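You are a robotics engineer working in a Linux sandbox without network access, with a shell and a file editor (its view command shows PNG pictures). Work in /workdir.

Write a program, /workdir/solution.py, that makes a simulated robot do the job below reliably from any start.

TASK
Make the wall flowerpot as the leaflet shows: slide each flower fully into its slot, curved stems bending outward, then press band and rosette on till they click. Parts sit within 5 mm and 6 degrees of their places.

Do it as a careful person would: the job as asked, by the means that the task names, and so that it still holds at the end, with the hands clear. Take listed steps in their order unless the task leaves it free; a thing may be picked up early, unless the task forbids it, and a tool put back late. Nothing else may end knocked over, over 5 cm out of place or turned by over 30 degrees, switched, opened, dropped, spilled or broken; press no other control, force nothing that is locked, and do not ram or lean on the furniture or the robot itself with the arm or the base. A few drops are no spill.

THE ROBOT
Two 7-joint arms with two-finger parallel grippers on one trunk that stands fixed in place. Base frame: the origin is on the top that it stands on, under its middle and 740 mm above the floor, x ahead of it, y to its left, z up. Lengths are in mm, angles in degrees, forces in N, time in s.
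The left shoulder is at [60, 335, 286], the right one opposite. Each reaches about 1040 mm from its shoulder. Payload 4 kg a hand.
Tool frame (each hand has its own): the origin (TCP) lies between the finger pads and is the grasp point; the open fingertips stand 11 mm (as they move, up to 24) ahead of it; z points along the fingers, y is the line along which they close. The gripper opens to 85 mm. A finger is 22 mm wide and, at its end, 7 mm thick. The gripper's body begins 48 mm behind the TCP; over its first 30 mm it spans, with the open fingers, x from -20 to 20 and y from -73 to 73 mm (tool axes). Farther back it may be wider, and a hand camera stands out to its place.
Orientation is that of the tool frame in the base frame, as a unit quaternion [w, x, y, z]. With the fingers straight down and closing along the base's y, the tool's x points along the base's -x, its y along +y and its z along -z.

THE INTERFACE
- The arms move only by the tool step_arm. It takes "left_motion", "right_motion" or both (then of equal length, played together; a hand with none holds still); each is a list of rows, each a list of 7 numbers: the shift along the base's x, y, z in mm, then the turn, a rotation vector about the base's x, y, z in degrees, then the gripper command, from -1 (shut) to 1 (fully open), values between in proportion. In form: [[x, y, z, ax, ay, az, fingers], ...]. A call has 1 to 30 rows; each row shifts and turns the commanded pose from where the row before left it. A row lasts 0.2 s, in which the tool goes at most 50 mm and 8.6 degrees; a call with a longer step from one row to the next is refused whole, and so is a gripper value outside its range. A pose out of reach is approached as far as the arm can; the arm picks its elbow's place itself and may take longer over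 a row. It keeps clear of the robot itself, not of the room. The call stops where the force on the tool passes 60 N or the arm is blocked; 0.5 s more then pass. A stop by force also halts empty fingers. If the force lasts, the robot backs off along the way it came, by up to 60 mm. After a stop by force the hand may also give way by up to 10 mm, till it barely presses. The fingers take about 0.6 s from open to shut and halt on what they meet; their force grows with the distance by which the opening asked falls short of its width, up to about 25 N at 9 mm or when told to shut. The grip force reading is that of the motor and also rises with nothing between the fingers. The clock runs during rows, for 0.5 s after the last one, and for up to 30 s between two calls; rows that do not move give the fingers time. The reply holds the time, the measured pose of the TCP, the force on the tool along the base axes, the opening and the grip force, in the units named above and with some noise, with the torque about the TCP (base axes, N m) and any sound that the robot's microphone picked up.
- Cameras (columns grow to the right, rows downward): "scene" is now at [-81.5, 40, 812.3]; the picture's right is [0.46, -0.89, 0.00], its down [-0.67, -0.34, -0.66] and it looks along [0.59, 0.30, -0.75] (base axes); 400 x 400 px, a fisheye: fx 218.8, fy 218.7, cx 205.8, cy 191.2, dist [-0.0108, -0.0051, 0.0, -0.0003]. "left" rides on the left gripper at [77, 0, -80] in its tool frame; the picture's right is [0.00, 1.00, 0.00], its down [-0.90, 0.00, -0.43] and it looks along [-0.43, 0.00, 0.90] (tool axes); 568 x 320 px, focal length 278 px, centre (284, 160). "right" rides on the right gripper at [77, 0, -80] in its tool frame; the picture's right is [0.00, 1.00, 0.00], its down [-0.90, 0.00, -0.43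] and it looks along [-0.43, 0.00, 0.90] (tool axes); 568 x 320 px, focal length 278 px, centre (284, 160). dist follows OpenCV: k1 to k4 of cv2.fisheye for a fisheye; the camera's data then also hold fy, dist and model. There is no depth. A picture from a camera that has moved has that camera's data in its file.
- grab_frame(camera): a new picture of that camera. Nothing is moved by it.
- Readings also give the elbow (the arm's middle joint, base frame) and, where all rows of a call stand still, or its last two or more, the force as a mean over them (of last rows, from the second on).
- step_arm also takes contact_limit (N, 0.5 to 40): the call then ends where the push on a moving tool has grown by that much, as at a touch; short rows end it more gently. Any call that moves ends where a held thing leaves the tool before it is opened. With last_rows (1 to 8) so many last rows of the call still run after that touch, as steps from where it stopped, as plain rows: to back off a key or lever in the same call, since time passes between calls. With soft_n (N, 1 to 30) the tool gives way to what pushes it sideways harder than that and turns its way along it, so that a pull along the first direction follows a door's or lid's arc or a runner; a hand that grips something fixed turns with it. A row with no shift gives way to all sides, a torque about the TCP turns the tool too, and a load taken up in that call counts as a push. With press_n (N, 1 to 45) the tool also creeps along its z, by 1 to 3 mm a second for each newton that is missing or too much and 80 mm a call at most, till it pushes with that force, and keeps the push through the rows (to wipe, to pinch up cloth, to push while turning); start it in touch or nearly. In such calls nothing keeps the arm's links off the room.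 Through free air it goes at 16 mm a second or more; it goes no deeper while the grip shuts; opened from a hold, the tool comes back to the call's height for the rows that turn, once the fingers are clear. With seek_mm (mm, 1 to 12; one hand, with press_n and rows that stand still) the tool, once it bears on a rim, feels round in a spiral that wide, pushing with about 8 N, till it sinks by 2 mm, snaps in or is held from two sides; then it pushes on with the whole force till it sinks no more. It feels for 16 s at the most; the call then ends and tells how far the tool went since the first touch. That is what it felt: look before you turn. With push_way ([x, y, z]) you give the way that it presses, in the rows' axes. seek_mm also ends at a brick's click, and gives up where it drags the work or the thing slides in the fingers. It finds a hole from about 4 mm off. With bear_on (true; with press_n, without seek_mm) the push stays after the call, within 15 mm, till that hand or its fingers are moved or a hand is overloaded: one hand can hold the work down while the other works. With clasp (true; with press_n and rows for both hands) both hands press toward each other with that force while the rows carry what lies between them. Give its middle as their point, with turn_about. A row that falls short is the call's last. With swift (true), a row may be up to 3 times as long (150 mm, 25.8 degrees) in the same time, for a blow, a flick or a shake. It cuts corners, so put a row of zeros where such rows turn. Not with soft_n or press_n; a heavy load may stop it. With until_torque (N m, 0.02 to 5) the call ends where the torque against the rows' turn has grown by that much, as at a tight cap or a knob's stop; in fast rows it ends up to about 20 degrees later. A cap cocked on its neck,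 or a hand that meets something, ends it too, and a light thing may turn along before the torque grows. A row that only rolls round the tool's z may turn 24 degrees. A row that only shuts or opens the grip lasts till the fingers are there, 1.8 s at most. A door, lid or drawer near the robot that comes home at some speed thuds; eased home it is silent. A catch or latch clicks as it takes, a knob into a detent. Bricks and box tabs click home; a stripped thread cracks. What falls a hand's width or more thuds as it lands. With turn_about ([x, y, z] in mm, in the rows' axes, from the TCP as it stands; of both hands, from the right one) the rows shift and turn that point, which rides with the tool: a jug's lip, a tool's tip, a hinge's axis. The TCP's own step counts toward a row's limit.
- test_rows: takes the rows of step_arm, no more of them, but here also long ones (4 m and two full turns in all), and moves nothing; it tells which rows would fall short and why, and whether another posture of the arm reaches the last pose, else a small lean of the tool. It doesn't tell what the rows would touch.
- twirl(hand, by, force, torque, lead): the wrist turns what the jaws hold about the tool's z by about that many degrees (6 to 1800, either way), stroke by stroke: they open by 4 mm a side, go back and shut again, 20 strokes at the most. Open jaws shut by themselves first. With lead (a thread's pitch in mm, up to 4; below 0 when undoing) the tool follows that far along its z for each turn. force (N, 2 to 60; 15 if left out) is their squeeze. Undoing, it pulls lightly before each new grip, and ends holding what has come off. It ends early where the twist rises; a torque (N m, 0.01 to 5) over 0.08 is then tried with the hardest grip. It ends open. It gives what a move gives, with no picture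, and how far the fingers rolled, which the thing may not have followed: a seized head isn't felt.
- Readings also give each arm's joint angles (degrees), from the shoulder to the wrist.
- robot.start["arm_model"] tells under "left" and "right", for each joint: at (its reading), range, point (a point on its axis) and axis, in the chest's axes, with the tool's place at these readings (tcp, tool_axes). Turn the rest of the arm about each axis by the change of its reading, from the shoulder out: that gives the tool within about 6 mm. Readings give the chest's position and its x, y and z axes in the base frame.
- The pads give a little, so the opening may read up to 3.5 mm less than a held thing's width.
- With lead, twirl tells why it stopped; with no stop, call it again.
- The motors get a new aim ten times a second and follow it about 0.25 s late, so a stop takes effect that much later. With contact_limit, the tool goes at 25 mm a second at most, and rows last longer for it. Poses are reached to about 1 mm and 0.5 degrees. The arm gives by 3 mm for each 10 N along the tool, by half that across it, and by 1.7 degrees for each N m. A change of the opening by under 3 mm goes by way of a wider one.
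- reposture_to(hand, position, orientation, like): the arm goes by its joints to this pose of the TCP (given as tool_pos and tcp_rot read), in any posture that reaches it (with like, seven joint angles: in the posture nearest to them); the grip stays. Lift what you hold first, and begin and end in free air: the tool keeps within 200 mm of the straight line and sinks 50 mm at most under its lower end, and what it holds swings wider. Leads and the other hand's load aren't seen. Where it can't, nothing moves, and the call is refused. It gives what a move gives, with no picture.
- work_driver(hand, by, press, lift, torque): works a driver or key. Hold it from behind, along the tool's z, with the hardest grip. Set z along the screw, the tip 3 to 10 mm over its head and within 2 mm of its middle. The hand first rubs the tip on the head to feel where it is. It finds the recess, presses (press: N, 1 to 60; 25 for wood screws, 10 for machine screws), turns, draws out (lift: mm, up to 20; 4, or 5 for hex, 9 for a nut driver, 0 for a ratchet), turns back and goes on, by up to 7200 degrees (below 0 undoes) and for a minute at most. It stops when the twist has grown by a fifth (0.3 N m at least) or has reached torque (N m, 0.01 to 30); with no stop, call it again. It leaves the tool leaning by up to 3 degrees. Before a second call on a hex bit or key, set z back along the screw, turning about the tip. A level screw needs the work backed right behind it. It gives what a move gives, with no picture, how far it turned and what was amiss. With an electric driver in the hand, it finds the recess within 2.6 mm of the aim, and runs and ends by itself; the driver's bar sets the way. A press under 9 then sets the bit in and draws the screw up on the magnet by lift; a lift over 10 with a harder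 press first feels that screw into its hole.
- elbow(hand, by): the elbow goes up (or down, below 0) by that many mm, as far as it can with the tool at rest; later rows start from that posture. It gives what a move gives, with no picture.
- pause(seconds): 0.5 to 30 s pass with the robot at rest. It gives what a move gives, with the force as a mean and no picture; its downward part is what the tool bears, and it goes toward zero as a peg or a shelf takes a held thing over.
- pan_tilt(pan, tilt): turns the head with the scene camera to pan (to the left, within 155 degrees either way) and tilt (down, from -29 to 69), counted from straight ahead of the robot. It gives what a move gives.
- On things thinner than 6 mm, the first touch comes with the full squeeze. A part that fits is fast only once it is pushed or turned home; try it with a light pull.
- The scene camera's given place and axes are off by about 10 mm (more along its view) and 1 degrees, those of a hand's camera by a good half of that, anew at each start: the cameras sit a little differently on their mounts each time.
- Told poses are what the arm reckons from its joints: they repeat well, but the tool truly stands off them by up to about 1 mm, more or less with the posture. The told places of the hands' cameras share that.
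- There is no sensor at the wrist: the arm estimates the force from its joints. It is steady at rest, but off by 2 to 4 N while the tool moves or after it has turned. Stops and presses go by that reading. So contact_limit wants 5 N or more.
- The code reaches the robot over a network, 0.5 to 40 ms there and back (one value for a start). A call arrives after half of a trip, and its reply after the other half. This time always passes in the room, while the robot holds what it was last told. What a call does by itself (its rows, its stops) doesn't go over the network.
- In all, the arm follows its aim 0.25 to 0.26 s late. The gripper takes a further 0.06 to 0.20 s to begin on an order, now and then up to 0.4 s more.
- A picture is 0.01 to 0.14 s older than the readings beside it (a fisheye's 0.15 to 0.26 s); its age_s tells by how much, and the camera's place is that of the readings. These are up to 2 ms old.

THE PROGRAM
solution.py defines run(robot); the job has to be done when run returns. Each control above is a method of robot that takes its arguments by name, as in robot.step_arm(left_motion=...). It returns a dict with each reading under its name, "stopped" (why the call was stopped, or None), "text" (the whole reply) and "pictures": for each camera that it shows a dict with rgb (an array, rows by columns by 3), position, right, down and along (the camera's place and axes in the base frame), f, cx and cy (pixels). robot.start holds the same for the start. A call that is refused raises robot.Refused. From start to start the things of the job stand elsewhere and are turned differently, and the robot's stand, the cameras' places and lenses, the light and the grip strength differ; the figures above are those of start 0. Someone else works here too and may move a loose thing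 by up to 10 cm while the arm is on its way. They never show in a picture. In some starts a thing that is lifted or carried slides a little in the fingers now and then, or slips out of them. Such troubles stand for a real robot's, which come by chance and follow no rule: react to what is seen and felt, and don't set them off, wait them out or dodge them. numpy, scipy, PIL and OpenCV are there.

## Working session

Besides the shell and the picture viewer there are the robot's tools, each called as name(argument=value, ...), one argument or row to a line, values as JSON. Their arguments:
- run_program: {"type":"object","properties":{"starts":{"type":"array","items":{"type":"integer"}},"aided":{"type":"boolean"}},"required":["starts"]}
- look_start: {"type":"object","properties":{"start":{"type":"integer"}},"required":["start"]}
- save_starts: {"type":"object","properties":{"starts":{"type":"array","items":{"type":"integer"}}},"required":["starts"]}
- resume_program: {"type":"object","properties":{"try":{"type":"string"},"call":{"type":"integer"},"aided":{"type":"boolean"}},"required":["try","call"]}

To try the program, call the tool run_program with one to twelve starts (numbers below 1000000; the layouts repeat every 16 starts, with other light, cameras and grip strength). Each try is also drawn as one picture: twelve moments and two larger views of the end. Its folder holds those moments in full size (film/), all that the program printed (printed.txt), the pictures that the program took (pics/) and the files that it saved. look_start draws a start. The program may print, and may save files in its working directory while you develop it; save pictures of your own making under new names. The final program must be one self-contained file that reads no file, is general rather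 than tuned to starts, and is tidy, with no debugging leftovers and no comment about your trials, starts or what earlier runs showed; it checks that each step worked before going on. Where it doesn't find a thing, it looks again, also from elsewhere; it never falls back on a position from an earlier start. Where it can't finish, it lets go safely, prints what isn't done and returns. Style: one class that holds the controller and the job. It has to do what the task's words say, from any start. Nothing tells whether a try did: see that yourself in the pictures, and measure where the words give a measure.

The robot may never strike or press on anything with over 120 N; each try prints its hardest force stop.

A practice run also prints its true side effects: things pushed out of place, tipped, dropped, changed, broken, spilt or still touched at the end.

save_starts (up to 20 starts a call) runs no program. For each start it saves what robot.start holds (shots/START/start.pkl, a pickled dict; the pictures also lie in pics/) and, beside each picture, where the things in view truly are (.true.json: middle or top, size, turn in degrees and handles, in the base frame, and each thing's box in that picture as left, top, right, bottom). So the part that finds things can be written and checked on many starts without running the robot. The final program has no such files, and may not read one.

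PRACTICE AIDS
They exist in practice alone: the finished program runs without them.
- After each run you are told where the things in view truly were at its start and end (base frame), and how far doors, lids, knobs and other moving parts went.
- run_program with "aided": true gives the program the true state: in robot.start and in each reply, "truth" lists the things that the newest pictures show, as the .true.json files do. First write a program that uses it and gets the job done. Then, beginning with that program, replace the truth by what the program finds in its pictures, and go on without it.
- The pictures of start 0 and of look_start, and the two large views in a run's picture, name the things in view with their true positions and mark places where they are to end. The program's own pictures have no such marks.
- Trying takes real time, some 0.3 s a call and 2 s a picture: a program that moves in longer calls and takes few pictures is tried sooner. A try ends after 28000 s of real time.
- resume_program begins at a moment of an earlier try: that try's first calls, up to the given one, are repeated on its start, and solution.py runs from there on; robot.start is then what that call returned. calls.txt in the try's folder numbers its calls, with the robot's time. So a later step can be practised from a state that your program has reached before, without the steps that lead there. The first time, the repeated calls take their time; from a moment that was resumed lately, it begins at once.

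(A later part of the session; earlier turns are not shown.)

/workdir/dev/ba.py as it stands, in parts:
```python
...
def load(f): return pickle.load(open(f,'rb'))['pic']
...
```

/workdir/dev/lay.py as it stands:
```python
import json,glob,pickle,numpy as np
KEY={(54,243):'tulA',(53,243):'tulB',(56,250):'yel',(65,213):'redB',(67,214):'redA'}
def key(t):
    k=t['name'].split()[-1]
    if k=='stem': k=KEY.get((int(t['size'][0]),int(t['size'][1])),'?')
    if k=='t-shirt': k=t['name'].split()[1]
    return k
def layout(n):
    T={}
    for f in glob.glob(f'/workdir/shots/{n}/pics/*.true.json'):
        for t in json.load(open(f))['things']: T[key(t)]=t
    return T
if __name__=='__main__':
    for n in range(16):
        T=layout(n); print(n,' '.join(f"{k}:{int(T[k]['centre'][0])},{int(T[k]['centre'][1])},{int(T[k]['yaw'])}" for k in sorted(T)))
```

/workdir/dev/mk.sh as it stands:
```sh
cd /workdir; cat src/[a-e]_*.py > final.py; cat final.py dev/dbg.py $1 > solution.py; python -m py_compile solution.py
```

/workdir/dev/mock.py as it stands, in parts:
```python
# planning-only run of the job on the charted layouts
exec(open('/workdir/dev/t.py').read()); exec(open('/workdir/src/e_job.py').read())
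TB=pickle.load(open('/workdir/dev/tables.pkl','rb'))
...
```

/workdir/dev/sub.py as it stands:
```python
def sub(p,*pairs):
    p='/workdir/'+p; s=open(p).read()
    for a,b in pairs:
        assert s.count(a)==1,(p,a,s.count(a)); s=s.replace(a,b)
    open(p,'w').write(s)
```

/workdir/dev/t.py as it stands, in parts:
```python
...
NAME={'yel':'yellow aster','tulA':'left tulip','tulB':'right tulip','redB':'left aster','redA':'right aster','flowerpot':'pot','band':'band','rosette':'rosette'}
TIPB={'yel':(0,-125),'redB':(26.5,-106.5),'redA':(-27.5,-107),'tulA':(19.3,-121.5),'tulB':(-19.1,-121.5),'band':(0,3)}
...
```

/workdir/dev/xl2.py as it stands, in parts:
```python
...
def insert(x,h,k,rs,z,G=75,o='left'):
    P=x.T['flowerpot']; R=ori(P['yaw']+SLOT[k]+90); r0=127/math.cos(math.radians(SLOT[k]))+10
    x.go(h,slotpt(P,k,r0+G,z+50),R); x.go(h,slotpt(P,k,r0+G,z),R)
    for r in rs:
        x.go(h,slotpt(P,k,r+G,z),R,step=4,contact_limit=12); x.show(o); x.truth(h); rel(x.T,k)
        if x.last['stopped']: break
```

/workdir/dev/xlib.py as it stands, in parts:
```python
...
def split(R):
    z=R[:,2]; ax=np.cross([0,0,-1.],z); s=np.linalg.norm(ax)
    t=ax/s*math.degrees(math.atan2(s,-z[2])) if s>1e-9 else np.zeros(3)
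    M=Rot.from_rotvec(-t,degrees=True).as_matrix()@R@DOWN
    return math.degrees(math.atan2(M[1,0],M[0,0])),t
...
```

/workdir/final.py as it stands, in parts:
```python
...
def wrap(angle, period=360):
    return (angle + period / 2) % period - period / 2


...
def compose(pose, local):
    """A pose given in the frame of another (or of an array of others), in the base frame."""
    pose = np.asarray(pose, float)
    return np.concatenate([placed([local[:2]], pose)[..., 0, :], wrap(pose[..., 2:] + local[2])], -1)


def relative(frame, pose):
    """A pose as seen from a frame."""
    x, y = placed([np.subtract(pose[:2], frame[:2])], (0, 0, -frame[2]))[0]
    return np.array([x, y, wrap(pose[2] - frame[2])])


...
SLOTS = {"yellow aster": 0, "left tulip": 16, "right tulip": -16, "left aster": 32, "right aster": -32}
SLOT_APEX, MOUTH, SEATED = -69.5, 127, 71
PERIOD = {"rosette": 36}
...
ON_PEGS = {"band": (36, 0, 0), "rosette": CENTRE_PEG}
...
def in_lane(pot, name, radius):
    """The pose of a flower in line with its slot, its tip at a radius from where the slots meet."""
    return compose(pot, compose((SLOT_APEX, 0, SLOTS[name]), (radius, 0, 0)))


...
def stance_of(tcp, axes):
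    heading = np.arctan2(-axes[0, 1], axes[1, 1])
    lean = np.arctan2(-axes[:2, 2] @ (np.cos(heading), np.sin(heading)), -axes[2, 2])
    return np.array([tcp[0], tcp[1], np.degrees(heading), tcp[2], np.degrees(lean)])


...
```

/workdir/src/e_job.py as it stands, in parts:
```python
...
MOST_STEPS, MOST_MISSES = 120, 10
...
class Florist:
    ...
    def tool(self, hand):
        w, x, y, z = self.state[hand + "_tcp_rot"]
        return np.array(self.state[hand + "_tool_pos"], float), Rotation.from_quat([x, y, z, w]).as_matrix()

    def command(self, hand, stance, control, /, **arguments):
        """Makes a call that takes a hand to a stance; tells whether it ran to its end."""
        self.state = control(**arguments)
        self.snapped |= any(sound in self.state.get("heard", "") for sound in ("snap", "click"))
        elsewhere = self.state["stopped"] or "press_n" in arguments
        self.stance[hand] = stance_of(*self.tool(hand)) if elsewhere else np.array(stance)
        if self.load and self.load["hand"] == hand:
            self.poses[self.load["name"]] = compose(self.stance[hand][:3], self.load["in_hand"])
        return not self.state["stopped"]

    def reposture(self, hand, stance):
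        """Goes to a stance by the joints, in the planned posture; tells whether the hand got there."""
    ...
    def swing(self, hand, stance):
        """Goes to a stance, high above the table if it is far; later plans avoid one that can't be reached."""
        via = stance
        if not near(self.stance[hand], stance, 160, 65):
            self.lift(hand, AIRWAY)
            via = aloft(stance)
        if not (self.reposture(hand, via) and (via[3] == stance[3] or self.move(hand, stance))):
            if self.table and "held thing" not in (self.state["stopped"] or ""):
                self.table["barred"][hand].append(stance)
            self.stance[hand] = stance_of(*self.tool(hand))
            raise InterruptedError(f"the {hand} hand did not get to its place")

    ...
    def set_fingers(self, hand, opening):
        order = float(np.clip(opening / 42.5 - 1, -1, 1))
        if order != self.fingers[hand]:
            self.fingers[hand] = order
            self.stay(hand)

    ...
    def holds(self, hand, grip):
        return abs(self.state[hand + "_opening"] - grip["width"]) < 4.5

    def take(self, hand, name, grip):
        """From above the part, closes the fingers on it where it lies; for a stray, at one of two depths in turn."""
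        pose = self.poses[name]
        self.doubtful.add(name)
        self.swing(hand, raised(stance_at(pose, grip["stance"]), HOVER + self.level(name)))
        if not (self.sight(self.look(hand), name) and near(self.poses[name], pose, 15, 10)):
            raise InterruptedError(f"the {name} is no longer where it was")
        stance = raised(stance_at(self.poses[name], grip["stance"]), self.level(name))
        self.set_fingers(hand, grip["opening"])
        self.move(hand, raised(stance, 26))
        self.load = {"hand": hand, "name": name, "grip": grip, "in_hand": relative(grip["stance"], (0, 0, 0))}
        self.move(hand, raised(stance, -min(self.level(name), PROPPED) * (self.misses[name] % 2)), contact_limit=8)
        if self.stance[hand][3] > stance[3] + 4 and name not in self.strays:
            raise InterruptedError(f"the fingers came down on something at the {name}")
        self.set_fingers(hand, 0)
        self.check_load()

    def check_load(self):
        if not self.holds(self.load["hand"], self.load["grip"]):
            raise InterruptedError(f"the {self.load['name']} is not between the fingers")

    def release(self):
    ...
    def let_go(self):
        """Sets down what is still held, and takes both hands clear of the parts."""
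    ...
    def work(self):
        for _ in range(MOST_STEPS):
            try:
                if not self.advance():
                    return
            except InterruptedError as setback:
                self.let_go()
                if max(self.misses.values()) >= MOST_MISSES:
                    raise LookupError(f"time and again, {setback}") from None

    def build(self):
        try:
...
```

run_program(
  starts=[200,201,202,203,204,205,206,207,208,209,210,211],
)

```text
start 200: the program ran to its end; ended at 1006 s after 492 calls; force stops 0; side effects: none; picture: runs/045_start200/film.png
truly, at the start (base frame, mm): slotted flowerpot middle [190.0, 640.0, 19.0], turned 24.0 degrees; aster stem middle [373.0, 617.0, 11.0], turned 173.0 degrees; tulip stem middle [235.0, 181.0, 11.0], turned 103.0 degrees; aster stem middle [273.0, 916.0, 11.0], turned 83.0 degrees; tulip stem middle [258.0, 790.0, 11.0], turned 93.0 degrees; aster stem middle [359.0, 384.0, 11.0], turned 63.0 degrees; scalloped rim band middle [150.0, 20.0, 6.0], turned -61.0 degrees; folded white t-shirt middle [301.0, -225.0, 30.0], turned 91.0 degrees; folded blue t-shirt middle [306.0, -219.0, 10.0], turned 89.0 degrees
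truly, at the end (base frame, mm): slotted flowerpot middle [338.0, 259.0, 19.0], turned 150.0 degrees; aster stem middle [408.0, 143.0, 11.0], turned -176.0 degrees; tulip stem middle [346.0, 127.0, 11.0], turned 166.0 degrees; aster stem middle [276.0, 148.0, 11.0], turned 150.0 degrees; tulip stem middle [221.0, 197.0, 11.0], turned 135.0 degrees; aster stem middle [202.0, 259.0, 11.0], turned 119.0 degrees; scalloped rim band middle [322.0, 230.0, 35.0], turned 150.0 degrees; foam rosette middle [347.0, 274.0, 37.0], turned -174.0 degrees
The flowerpot is finished.

start 201: the program ran to its end; ended at 1029 s after 520 calls; force stops 0; side effects: none; picture: runs/045_start201/film.png
truly, at the start (base frame, mm): slotted flowerpot middle [320.0, 559.0, 19.0], turned 55.0 degrees; aster stem middle [262.0, 737.0, 11.0], turned 90.0 degrees; tulip stem middle [277.0, 256.0, 11.0], turned 88.0 degrees; aster stem middle [194.0, 989.0, 11.0], turned 84.0 degrees; tulip stem middle [218.0, 864.0, 11.0], turned 89.0 degrees; aster stem middle [265.0, 347.0, 11.0], turned -89.0 degrees; scalloped rim band middle [319.0, 97.0, 6.0], turned 145.0 degrees; folded white t-shirt middle [301.0, -125.0, 30.0], turned 91.0 degrees; folded blue t-shirt middle [306.0, -119.0, 10.0], turned 89.0 degrees
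truly, at the end (base frame, mm): slotted flowerpot middle [191.0, 510.0, 19.0], turned -22.0 degrees; aster stem middle [107.0, 616.0, 11.0], turned 11.0 degrees; tulip stem middle [166.0, 640.0, 11.0], turned -6.0 degrees; aster stem middle [238.0, 628.0, 11.0], turned -22.0 degrees; tulip stem middle [299.0, 586.0, 11.0], turned -38.0 degrees; aster stem middle [326.0, 528.0, 11.0], turned -54.0 degrees; scalloped rim band middle [203.0, 541.0, 35.0], turned -22.0 degrees; foam rosette middle [184.0, 494.0, 37.0], turned 14.0 degrees; leaflet middle [-69.0, 665.0, 133.0], turned 99.0 degrees
The flowerpot is finished.

start 202: the program ran to its end; ended at 910 s after 451 calls; force stops 0; side effects: none; picture: runs/045_start202/film.png
truly, at the start (base frame, mm): slotted flowerpot middle [314.0, 205.0, 19.0], turned 14.0 degrees; aster stem middle [256.0, 350.0, 11.0], turned 91.0 degrees; tulip stem middle [267.0, -159.0, 11.0], turned 97.0 degrees; aster stem middle [258.0, 555.0, 11.0], turned 93.0 degrees; tulip stem middle [273.0, 451.0, 11.0], turned 97.0 degrees; aster stem middle [278.0, -22.0, 11.0], turned 101.0 degrees; scalloped rim band middle [248.0, -309.0, 6.0], turned 150.0 degrees; foam rosette middle [104.0, 209.0, 8.0], turned -71.0 degrees
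truly, at the end (base frame, mm): slotted flowerpot middle [189.0, 226.0, 19.0], turned -90.0 degrees; aster stem middle [256.0, 344.0, 11.0], turned -57.0 degrees; tulip stem middle [300.0, 297.0, 11.0], turned -74.0 degrees; aster stem middle [316.0, 224.0, 11.0], turned -92.0 degrees; tulip stem middle [300.0, 153.0, 11.0], turned -106.0 degrees; aster stem middle [255.0, 106.0, 11.0], turned -124.0 degrees; scalloped rim band middle [222.0, 226.0, 35.0], turned -90.0 degrees; foam rosette middle [171.0, 226.0, 37.0], turned -90.0 degrees; folded white t-shirt middle [301.0, -525.0, 30.0], turned 91.0 degrees; folded blue t-shirt middle [307.0, -519.0, 10.0], turned 89.0 degrees
The flowerpot is finished.

start 203: the program ran to its end; ended at 1159 s after 580 calls; force stops 0; side effects: none; picture: runs/045_start203/film.png
truly, at the start (base frame, mm): slotted flowerpot middle [267.0, 359.0, 19.0], turned 175.0 degrees; aster stem middle [297.0, 560.0, 11.0], turned 107.0 degrees; tulip stem middle [127.0, 140.0, 11.0], turned 96.0 degrees; aster stem middle [243.0, 810.0, 11.0], turned 77.0 degrees; tulip stem middle [107.0, 611.0, 11.0], turned 168.0 degrees; aster stem middle [249.0, 234.0, 11.0], turned 94.0 degrees; scalloped rim band middle [278.0, -22.0, 6.0], turned 99.0 degrees; foam rosette middle [136.0, -15.0, 8.0], turned -121.0 degrees; folded white t-shirt middle [251.0, -275.0, 30.0], turned 91.0 degrees; folded blue t-shirt middle [256.0, -269.0, 10.0], turned 89.0 degrees
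truly, at the end (base frame, mm): slotted flowerpot middle [208.0, 550.0, 19.0], turned 7.0 degrees; aster stem middle [83.0, 602.0, 11.0], turned 40.0 degrees; tulip stem middle [123.0, 652.0, 11.0], turned 23.0 degrees; aster stem middle [192.0, 676.0, 11.0], turned 7.0 degrees; tulip stem middle [266.0, 669.0, 11.0], turned -9.0 degrees; aster stem middle [318.0, 632.0, 11.0], turned -24.0 degrees; scalloped rim band middle [204.0, 583.0, 35.0], turned 7.0 degrees; foam rosette middle [211.0, 532.0, 37.0], turned -29.0 degrees
The flowerpot is finished.

start 204: the program ran to its end; ended at 1034 s after 510 calls; force stops 0; side effects: none; picture: runs/045_start204/film.png
truly, at the start (base frame, mm): slotted flowerpot middle [302.0, 321.0, 19.0], turned -92.0 degrees; aster stem middle [146.0, 515.0, 11.0], turned 99.0 degrees; tulip stem middle [228.0, -6.0, 11.0], turned 88.0 degrees; aster stem middle [118.0, 732.0, 11.0], turned 89.0 degrees; tulip stem middle [260.0, 638.0, 11.0], turned 85.0 degrees; aster stem middle [137.0, 123.0, 11.0], turned 70.0 degrees; scalloped rim band middle [254.0, -155.0, 6.0], turned -135.0 degrees; foam rosette middle [155.0, 287.0, 8.0], turned -21.0 degrees
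truly, at the end (base frame, mm): slotted flowerpot middle [311.0, 238.0, 19.0], turned 149.0 degrees; aster stem middle [378.0, 121.0, 11.0], turned -178.0 degrees; tulip stem middle [315.0, 106.0, 11.0], turned 165.0 degrees; aster stem middle [245.0, 129.0, 11.0], turned 149.0 degrees; tulip stem middle [192.0, 179.0, 11.0], turned 134.0 degrees; aster stem middle [174.0, 241.0, 11.0], turned 117.0 degrees; scalloped rim band middle [294.0, 209.0, 35.0], turned 149.0 degrees; foam rosette middle [320.0, 253.0, 37.0], turned -138.0 degrees; folded white t-shirt middle [251.0, -375.0, 30.0], turned 91.0 degrees; folded blue t-shirt middle [256.0, -369.0, 10.0], turned 89.0 degrees
The flowerpot is finished.

start 205: the program ran to its end; ended at 858 s after 438 calls; force stops 0; side effects: none; picture: runs/045_start205/film.png
truly, at the start (base frame, mm): slotted flowerpot middle [298.0, 605.0, 19.0], turned -10.0 degrees; aster stem middle [273.0, 753.0, 11.0], turned 78.0 degrees; tulip stem middle [284.0, 252.0, 11.0], turned 95.0 degrees; aster stem middle [323.0, 1015.0, 11.0], turned 98.0 degrees; tulip stem middle [239.0, 886.0, 11.0], turned 77.0 degrees; aster stem middle [242.0, 397.0, 11.0], turned 105.0 degrees; scalloped rim band middle [379.0, 103.0, 6.0], turned 116.0 degrees; foam rosette middle [387.0, 384.0, 8.0], turned 112.0 degrees; folded white t-shirt middle [301.0, -125.0, 30.0], turned 91.0 degrees; folded blue t-shirt middle [306.0, -119.0, 10.0], turned 89.0 degrees
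truly, at the end (base frame, mm): slotted flowerpot middle [209.0, 529.0, 19.0], turned -15.0 degrees; aster stem middle [113.0, 625.0, 11.0], turned 17.0 degrees; tulip stem middle [170.0, 656.0, 11.0], turned 0.0 degrees; aster stem middle [243.0, 652.0, 11.0], turned -16.0 degrees; tulip stem middle [309.0, 616.0, 11.0], turned -32.0 degrees; aster stem middle [342.0, 561.0, 11.0], turned -49.0 degrees; scalloped rim band middle [218.0, 561.0, 35.0], turned -15.0 degrees; foam rosette middle [204.0, 512.0, 37.0], turned -160.0 degrees; leaflet middle [-63.0, 638.0, 133.0], turned 109.0 degrees
The flowerpot is finished.

start 206: the program ran to its end; ended at 956 s after 487 calls; force stops 0; side effects: none; picture: runs/045_start206/film.png
truly, at the start (base frame, mm): slotted flowerpot middle [233.0, 456.0, 19.0], turned -87.0 degrees; aster stem middle [390.0, 532.0, 11.0], turned 165.0 degrees; tulip stem middle [134.0, 154.0, 11.0], turned 67.0 degrees; aster stem middle [184.0, 906.0, 11.0], turned 69.0 degrees; tulip stem middle [209.0, 731.0, 11.0], turned 68.0 degrees; aster stem middle [290.0, 302.0, 11.0], turned 90.0 degrees; scalloped rim band middle [296.0, -9.0, 6.0], turned 151.0 degrees; foam rosette middle [374.0, 194.0, 8.0], turned 165.0 degrees; folded white t-shirt middle [301.0, -225.0, 30.0], turned 91.0 degrees; folded blue t-shirt middle [306.0, -219.0, 10.0], turned 89.0 degrees
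truly, at the end (base frame, mm): slotted flowerpot middle [192.0, 507.0, 19.0], turned -22.0 degrees; aster stem middle [110.0, 613.0, 11.0], turned 10.0 degrees; tulip stem middle [168.0, 636.0, 11.0], turned -6.0 degrees; aster stem middle [240.0, 624.0, 11.0], turned -22.0 degrees; tulip stem middle [301.0, 582.0, 11.0], turned -39.0 degrees; aster stem middle [328.0, 524.0, 11.0], turned -55.0 degrees; scalloped rim band middle [205.0, 537.0, 35.0], turned -22.0 degrees; foam rosette middle [186.0, 490.0, 37.0], turned -130.0 degrees; leaflet middle [-79.0, 646.0, 133.0], turned 86.0 degrees
The flowerpot is finished.

start 207: the program ran to its end; ended at 918 s after 469 calls; force stops 0; side effects: none; picture: runs/045_start207/film.png
truly, at the start (base frame, mm): slotted flowerpot middle [284.0, 580.0, 19.0], turned -113.0 degrees; aster stem middle [280.0, 776.0, 11.0], turned 92.0 degrees; tulip stem middle [232.0, 237.0, 11.0], turned 92.0 degrees; aster stem middle [269.0, 979.0, 11.0], turned 69.0 degrees; tulip stem middle [254.0, 861.0, 11.0], turned 88.0 degrees; aster stem middle [311.0, 324.0, 11.0], turned 89.0 degrees; scalloped rim band middle [336.0, 144.0, 6.0], turned 179.0 degrees; foam rosette middle [376.0, 422.0, 8.0], turned 24.0 degrees; folded white t-shirt middle [301.0, -125.0, 30.0], turned 91.0 degrees; folded blue t-shirt middle [306.0, -119.0, 10.0], turned 89.0 degrees
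truly, at the end (base frame, mm): slotted flowerpot middle [360.0, 58.0, 19.0], turned 31.0 degrees; aster stem middle [224.0, 53.0, 11.0], turned 65.0 degrees; tulip stem middle [239.0, 115.0, 11.0], turned 48.0 degrees; aster stem middle [292.0, 167.0, 11.0], turned 31.0 degrees; tulip stem middle [362.0, 191.0, 11.0], turned 16.0 degrees; aster stem middle [426.0, 178.0, 11.0], turned -1.0 degrees; scalloped rim band middle [342.0, 87.0, 35.0], turned 32.0 degrees; foam rosette middle [369.0, 43.0, 37.0], turned 140.0 degrees; leaflet middle [-23.0, 706.0, 133.0], turned 79.0 degrees
The flowerpot is finished.

start 208: the program ran to its end; ended at 1069 s after 528 calls; force stops 0; side effects: none; picture: runs/045_start208/film.png
truly, at the start (base frame, mm): slotted flowerpot middle [339.0, 401.0, 19.0], turned -101.0 degrees; tulip stem middle [255.0, 77.0, 11.0], turned 91.0 degrees; aster stem middle [219.0, 803.0, 11.0], turned 84.0 degrees; tulip stem middle [266.0, 688.0, 11.0], turned 93.0 degrees; aster stem middle [177.0, 193.0, 11.0], turned 78.0 degrees; scalloped rim band middle [190.0, -67.0, 6.0], turned 123.0 degrees; foam rosette middle [303.0, -6.0, 8.0], turned 7.0 degrees
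truly, at the end (base frame, mm): slotted flowerpot middle [308.0, 529.0, 19.0], turned 22.0 degrees; aster stem middle [174.0, 546.0, 11.0], turned 55.0 degrees; tulip stem middle [199.0, 604.0, 11.0], turned 39.0 degrees; aster stem middle [259.0, 646.0, 11.0], turned 22.0 degrees; tulip stem middle [334.0, 659.0, 11.0], turned 6.0 degrees; aster stem middle [394.0, 635.0, 11.0], turned -11.0 degrees; scalloped rim band middle [296.0, 560.0, 35.0], turned 22.0 degrees; foam rosette middle [315.0, 512.0, 37.0], turned 131.0 degrees
The flowerpot is finished.

start 209: the program ran to its end; ended at 981 s after 493 calls; force stops 0; side effects: none; picture: runs/045_start209/film.png
truly, at the start (base frame, mm): slotted flowerpot middle [204.0, 542.0, 19.0], turned -11.0 degrees; aster stem middle [224.0, 710.0, 11.0], turned 115.0 degrees; tulip stem middle [304.0, 250.0, 11.0], turned 86.0 degrees; aster stem middle [306.0, 999.0, 11.0], turned 85.0 degrees; tulip stem middle [253.0, 888.0, 11.0], turned 88.0 degrees; aster stem middle [250.0, 381.0, 11.0], turned 72.0 degrees; scalloped rim band middle [184.0, 115.0, 6.0], turned -52.0 degrees; foam rosette middle [412.0, 513.0, 8.0], turned -143.0 degrees; folded white t-shirt middle [301.0, -125.0, 30.0], turned 91.0 degrees; folded blue t-shirt middle [306.0, -119.0, 10.0], turned 89.0 degrees
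truly, at the end (base frame, mm): slotted flowerpot middle [297.0, 507.0, 19.0], turned 16.0 degrees; aster stem middle [165.0, 538.0, 11.0], turned 50.0 degrees; tulip stem middle [195.0, 593.0, 11.0], turned 33.0 degrees; aster stem middle [260.0, 629.0, 11.0], turned 17.0 degrees; tulip stem middle [335.0, 634.0, 11.0], turned 0.0 degrees; aster stem middle [393.0, 604.0, 11.0], turned -17.0 degrees; scalloped rim band middle [288.0, 539.0, 35.0], turned 16.0 degrees; foam rosette middle [302.0, 490.0, 37.0], turned -56.0 degrees; leaflet middle [-96.0, 680.0, 133.0], turned 82.0 degrees
The flowerpot is finished.

start 210: the program ran to its end; ended at 1024 s after 485 calls; force stops 0; side effects: none; picture: runs/045_start210/film.png
truly, at the start (base frame, mm): slotted flowerpot middle [347.0, 164.0, 19.0], turned 81.0 degrees; aster stem middle [322.0, 332.0, 11.0], turned 85.0 degrees; tulip stem middle [301.0, -102.0, 11.0], turned 89.0 degrees; aster stem middle [201.0, 546.0, 11.0], turned 99.0 degrees; tulip stem middle [278.0, 445.0, 11.0], turned 85.0 degrees; aster stem middle [246.0, -9.0, 11.0], turned 98.0 degrees; scalloped rim band middle [287.0, -286.0, 6.0], turned 72.0 degrees; foam rosette middle [195.0, 150.0, 8.0], turned -37.0 degrees
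truly, at the end (base frame, mm): slotted flowerpot middle [158.0, 206.0, 19.0], turned -106.0 degrees; aster stem middle [256.0, 299.0, 11.0], turned -75.0 degrees; tulip stem middle [285.0, 244.0, 11.0], turned -91.0 degrees; aster stem middle [281.0, 169.0, 11.0], turned -107.0 degrees; tulip stem middle [246.0, 104.0, 11.0], turned -122.0 degrees; aster stem middle [190.0, 73.0, 11.0], turned -138.0 degrees; scalloped rim band middle [189.0, 197.0, 35.0], turned -106.0 degrees; foam rosette middle [140.0, 212.0, 37.0], turned -71.0 degrees; folded white t-shirt middle [301.0, -525.0, 30.0], turned 91.0 degrees; folded blue t-shirt middle [306.0, -519.0, 10.0], turned 89.0 degrees
The flowerpot is finished.

start 211: the program ran to its end; ended at 1103 s after 547 calls; force stops 0; side effects: none; picture: runs/045_start211/film.png
truly, at the start (base frame, mm): slotted flowerpot middle [285.0, 534.0, 19.0], turned 161.0 degrees; aster stem middle [279.0, 686.0, 11.0], turned -86.0 degrees; tulip stem middle [247.0, 195.0, 11.0], turned 102.0 degrees; aster stem middle [222.0, 972.0, 11.0], turned 86.0 degrees; tulip stem middle [199.0, 848.0, 11.0], turned 74.0 degrees; aster stem middle [264.0, 316.0, 11.0], turned 92.0 degrees; scalloped rim band middle [230.0, 38.0, 6.0], turned -124.0 degrees; foam rosette middle [66.0, 608.0, 8.0], turned -113.0 degrees; folded white t-shirt middle [251.0, -175.0, 30.0], turned 91.0 degrees; folded blue t-shirt middle [256.0, -169.0, 10.0], turned 89.0 degrees
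truly, at the end (base frame, mm): slotted flowerpot middle [309.0, 260.0, 19.0], turned 150.0 degrees; aster stem middle [376.0, 142.0, 11.0], turned -178.0 degrees; tulip stem middle [316.0, 127.0, 11.0], turned 166.0 degrees; aster stem middle [246.0, 149.0, 11.0], turned 150.0 degrees; tulip stem middle [191.0, 199.0, 11.0], turned 134.0 degrees; aster stem middle [173.0, 261.0, 11.0], turned 117.0 degrees; scalloped rim band middle [292.0, 231.0, 35.0], turned 150.0 degrees; foam rosette middle [318.0, 275.0, 37.0], turned 42.0 degrees; leaflet middle [-97.0, 664.0, 133.0], turned 96.0 degrees
The flowerpot is finished.
```

```bash
cd /workdir; cmp final.py solution.py && echo same; cat > dev/ends.py <<'E'
exec(open('/workdir/dev/t.py').read())
MID={'yellow aster':(125,0),'left tulip':(121.5,19.3),'right tulip':(121.5,-19.1),'left aster':(106.5,26.5),'right aster':(107,-27.5)}
KEYS=['flowerpot','redB','tulA','yel','tulB','redA','band','rosette']
for line in sys.stdin:
    if not line.strip(): continue
    s,rest=line.split(':'); P=[[float(v) for v in p.split()] for p in rest.split(';')]
    T={NAME[k]:compose(p,(*TIPB.get(k,(0,0)),90)) for k,p in zip(KEYS,P)}
    d,a,tip=[],[],[]
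    for n in SLOTS:
        r=relative(compose(in_lane(T['pot'],n,SEATED),(*MID[n],0)),compose(T[n],(*MID[n],0))); d.append(np.hypot(*r[:2])); a.append(abs(r[2]))
        tip.append(relative(in_lane(T['pot'],n,SEATED),T[n])[0])
    for n in ON_PEGS:
        r=relative(compose(T['pot'],ON_PEGS[n]),T[n]); d.append(np.hypot(*r[:2])); a.append(abs(wrap(r[2],PERIOD.get(n,360))))
    print(s,'worst %.1f mm %.0f deg; tips short by at most %.1f;'%(max(d),max(a),max(tip)),np.round(d,1))
E
python dev/ends.py <<'E'
200: 338 259 150; 408 143 -176; 346 127 166; 276 148 150; 221 197 135; 202 259 119; 322 230 150; 347 274 -174
201: 191 510 -22; 107 616 11; 166 640 -6; 238 628 -22; 299 586 -38; 326 528 -54; 203 541 -22; 184 494 14
202: 189 226 -90; 256 344 -57; 300 297 -74; 316 224 -92; 300 153 -106; 255 106 -124; 222 226 -90; 171 226 -90
203: 208 550 7; 83 602 40; 123 652 23; 192 676 7; 266 669 -9; 318 632 -24; 204 583 7; 211 532 -29
204: 311 238 149; 378 121 -178; 315 106 165; 245 129 149; 192 179 134; 174 241 117; 294 209 149; 320 253 -138
205: 209 529 -15; 113 625 17; 170 656 0; 243 652 -16; 309 616 -32; 342 561 -49; 218 561 -15; 204 512 -160
206: 192 507 -22; 110 613 10; 168 636 -6; 240 624 -22; 301 582 -39; 328 524 -55; 205 537 -22; 186 490 -130
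207: 360 58 31; 224 53 65; 239 115 48; 292 167 31; 362 191 16; 426 178 -1; 342 87 32; 369 43 140
208: 308 529 22; 174 546 55; 199 604 39; 259 646 22; 334 659 6; 394 635 -11; 296 560 22; 315 512 131
209: 297 507 16; 165 538 50; 195 593 33; 260 629 17; 335 634 0; 393 604 -17; 288 539 16; 302 490 -56
210: 158 206 -106; 256 299 -75; 285 244 -91; 281 169 -107; 246 104 -122; 190 73 -138; 189 197 -106; 140 212 -71
211: 309 260 150; 376 142 -178; 316 127 166; 246 149 150; 191 199 134; 173 261 117; 292 231 150; 318 275 42
E
ls runs/045_start203 ; ls runs/045_start203/pics | head -4; ls runs/045_start203/pics | wc -l; head -3 runs/045_start203/calls.txt; awk '{$1=$2=$3=""; print}' runs/045_*/calls.txt | sort | uniq -c
```

```text
same
200 worst 2.6 mm 2 deg; tips short by at most 1.2; [1.9 1.3 2.2 2.6 1.1 0.7 0.6]
201 worst 1.1 mm 1 deg; tips short by at most 1.0; [0.8 1.  0.7 1.1 0.9 0.5 0.7]
202 worst 2.5 mm 2 deg; tips short by at most 1.5; [2.1 1.  1.7 1.5 2.5 0.  0. ]
203 worst 1.9 mm 1 deg; tips short by at most 1.4; [0.7 1.4 1.  1.2 1.9 0.2 0.8]
204 worst 1.7 mm 1 deg; tips short by at most 1.6; [1.  0.9 1.6 1.7 1.7 0.7 0.5]
205 worst 3.0 mm 2 deg; tips short by at most 1.7; [1.5 2.6 2.7 1.4 3.  0.5 0.5]
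206 worst 2.1 mm 1 deg; tips short by at most 1.5; [0.7 1.1 1.6 1.  2.1 0.9 0.8]
207 worst 3.0 mm 2 deg; tips short by at most 2.1; [2.9 2.9 3.  2.9 2.1 1.3 0.5]
208 worst 2.0 mm 1 deg; tips short by at most 0.9; [1.6 1.4 1.5 1.7 2.  0.5 0.4]
209 worst 2.8 mm 2 deg; tips short by at most 1.6; [2.2 2.8 1.3 2.  1.4 0.3 0.3]
210 worst 3.4 mm 1 deg; tips short by at most 3.0; [2.6 1.4 3.4 1.6 1.5 0.7 1.3]
211 worst 1.8 mm 1 deg; tips short by at most 1.7; [1.5 1.7 1.6 1.8 0.7 0.7 0.6]
calls.txt
film
film.png
pics
printed.txt
solution.py
000_left.json
000_left.png
000_right.json
000_right.png
216
1 7.3 s reposture_to
2 13.4 s reposture_to
3 13.4 s grab_frame
   1116    grab_frame
   1722    reposture_to
   3162    step_arm
```

View /workdir/runs/045_start207/film.png

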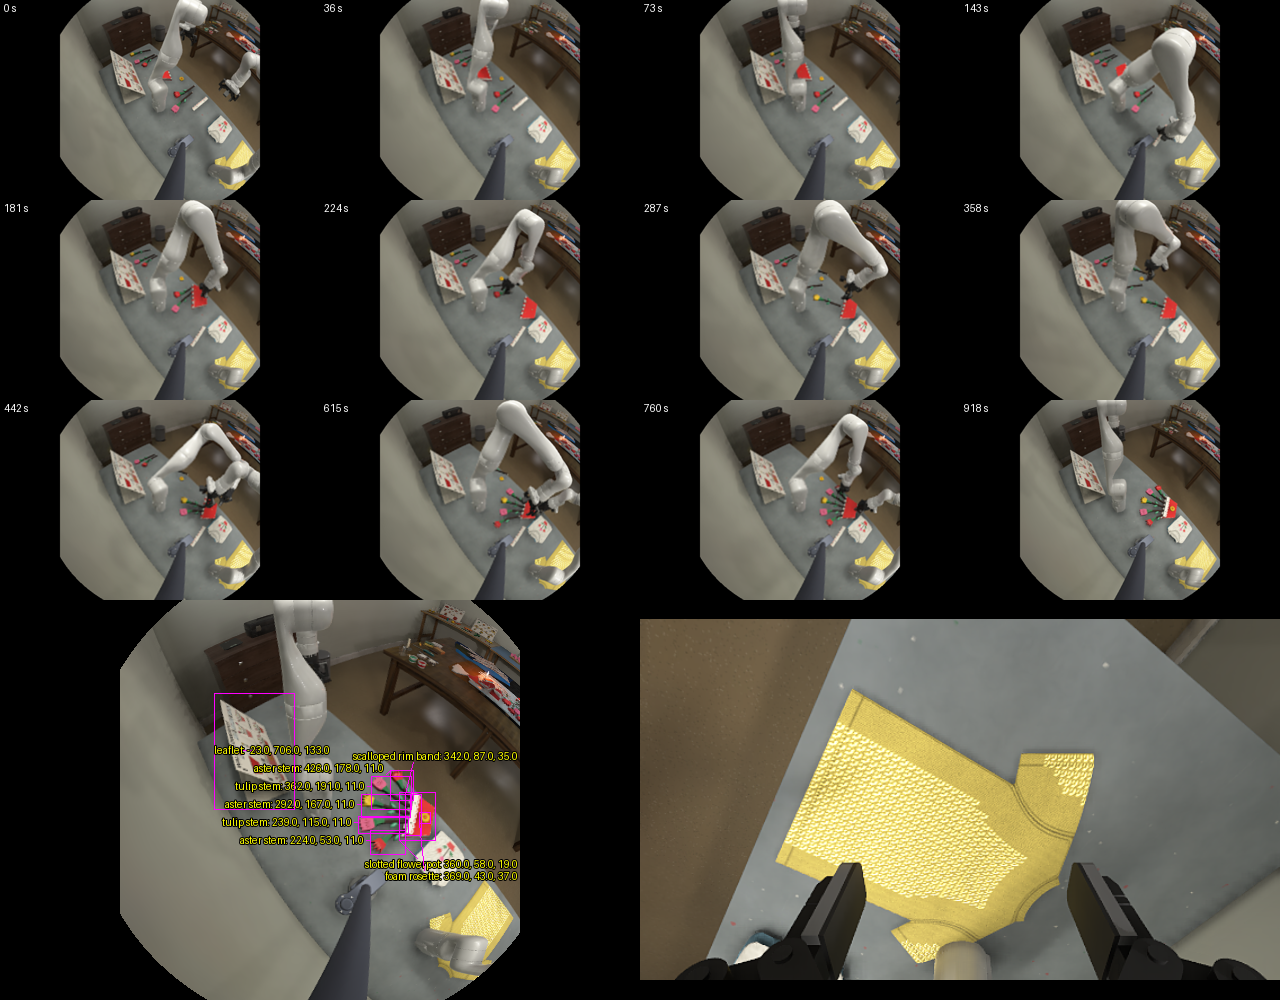

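```bash
cd /workdir && cp solution.py dev/good_045.py && python - <<'E'
import sys; sys.path.insert(0,'dev')
from sub import sub
sub('src/e_job.py',
('''            if self.table and "held thing" not in (self.state["stopped"] or ""):
                self.table["barred"][hand].append(stance)
            self.stance[hand] = stance_of(*self.tool(hand))
''','''            self.stance[hand] = stance_of(*self.tool(hand))
            if self.load and "held thing" in (self.state["stopped"] or ""):
                raise InterruptedError(f"the {self.load['name']} has slipped out of the fingers")
            if self.table:
                self.table["barred"][hand].append(stance)
'''),
('''        self.set_fingers(hand, 0)
        self.check_load()

    def check_load(self):
        if not self.holds(self.load["hand"], self.load["grip"]):
            raise InterruptedError(f"the {self.load['name']} is not between the fingers")
''','''        self.set_fingers(hand, 0)
        self.check_load("is not between the fingers")

    def check_load(self, trouble="has slipped out of the fingers"):
        if not self.holds(self.load["hand"], self.load["grip"]):
            raise InterruptedError(f"the {self.load['name']} {trouble}")
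'''),
('''            except InterruptedError as setback:
                self.let_go()
                if max(self.misses.values()) >= MOST_MISSES:
                    raise LookupError(f"time and again, {setback}") from None
''','''            except InterruptedError as setback:
                print("Setback:", setback)
                self.let_go()
            if max(self.misses.values()) >= MOST_MISSES:
                raise LookupError("the same part fails time and again")
'''))
E
sh dev/mk.sh && cp final.py solution.py && awk 'length>120' solution.py | wc -l && diff dev/good_045.py solution.py | grep -c '^[<>]' && python -c "import solution; print(solution.run)"
```

```text
0
17
<function run at 0x7ff2d93db380>
```

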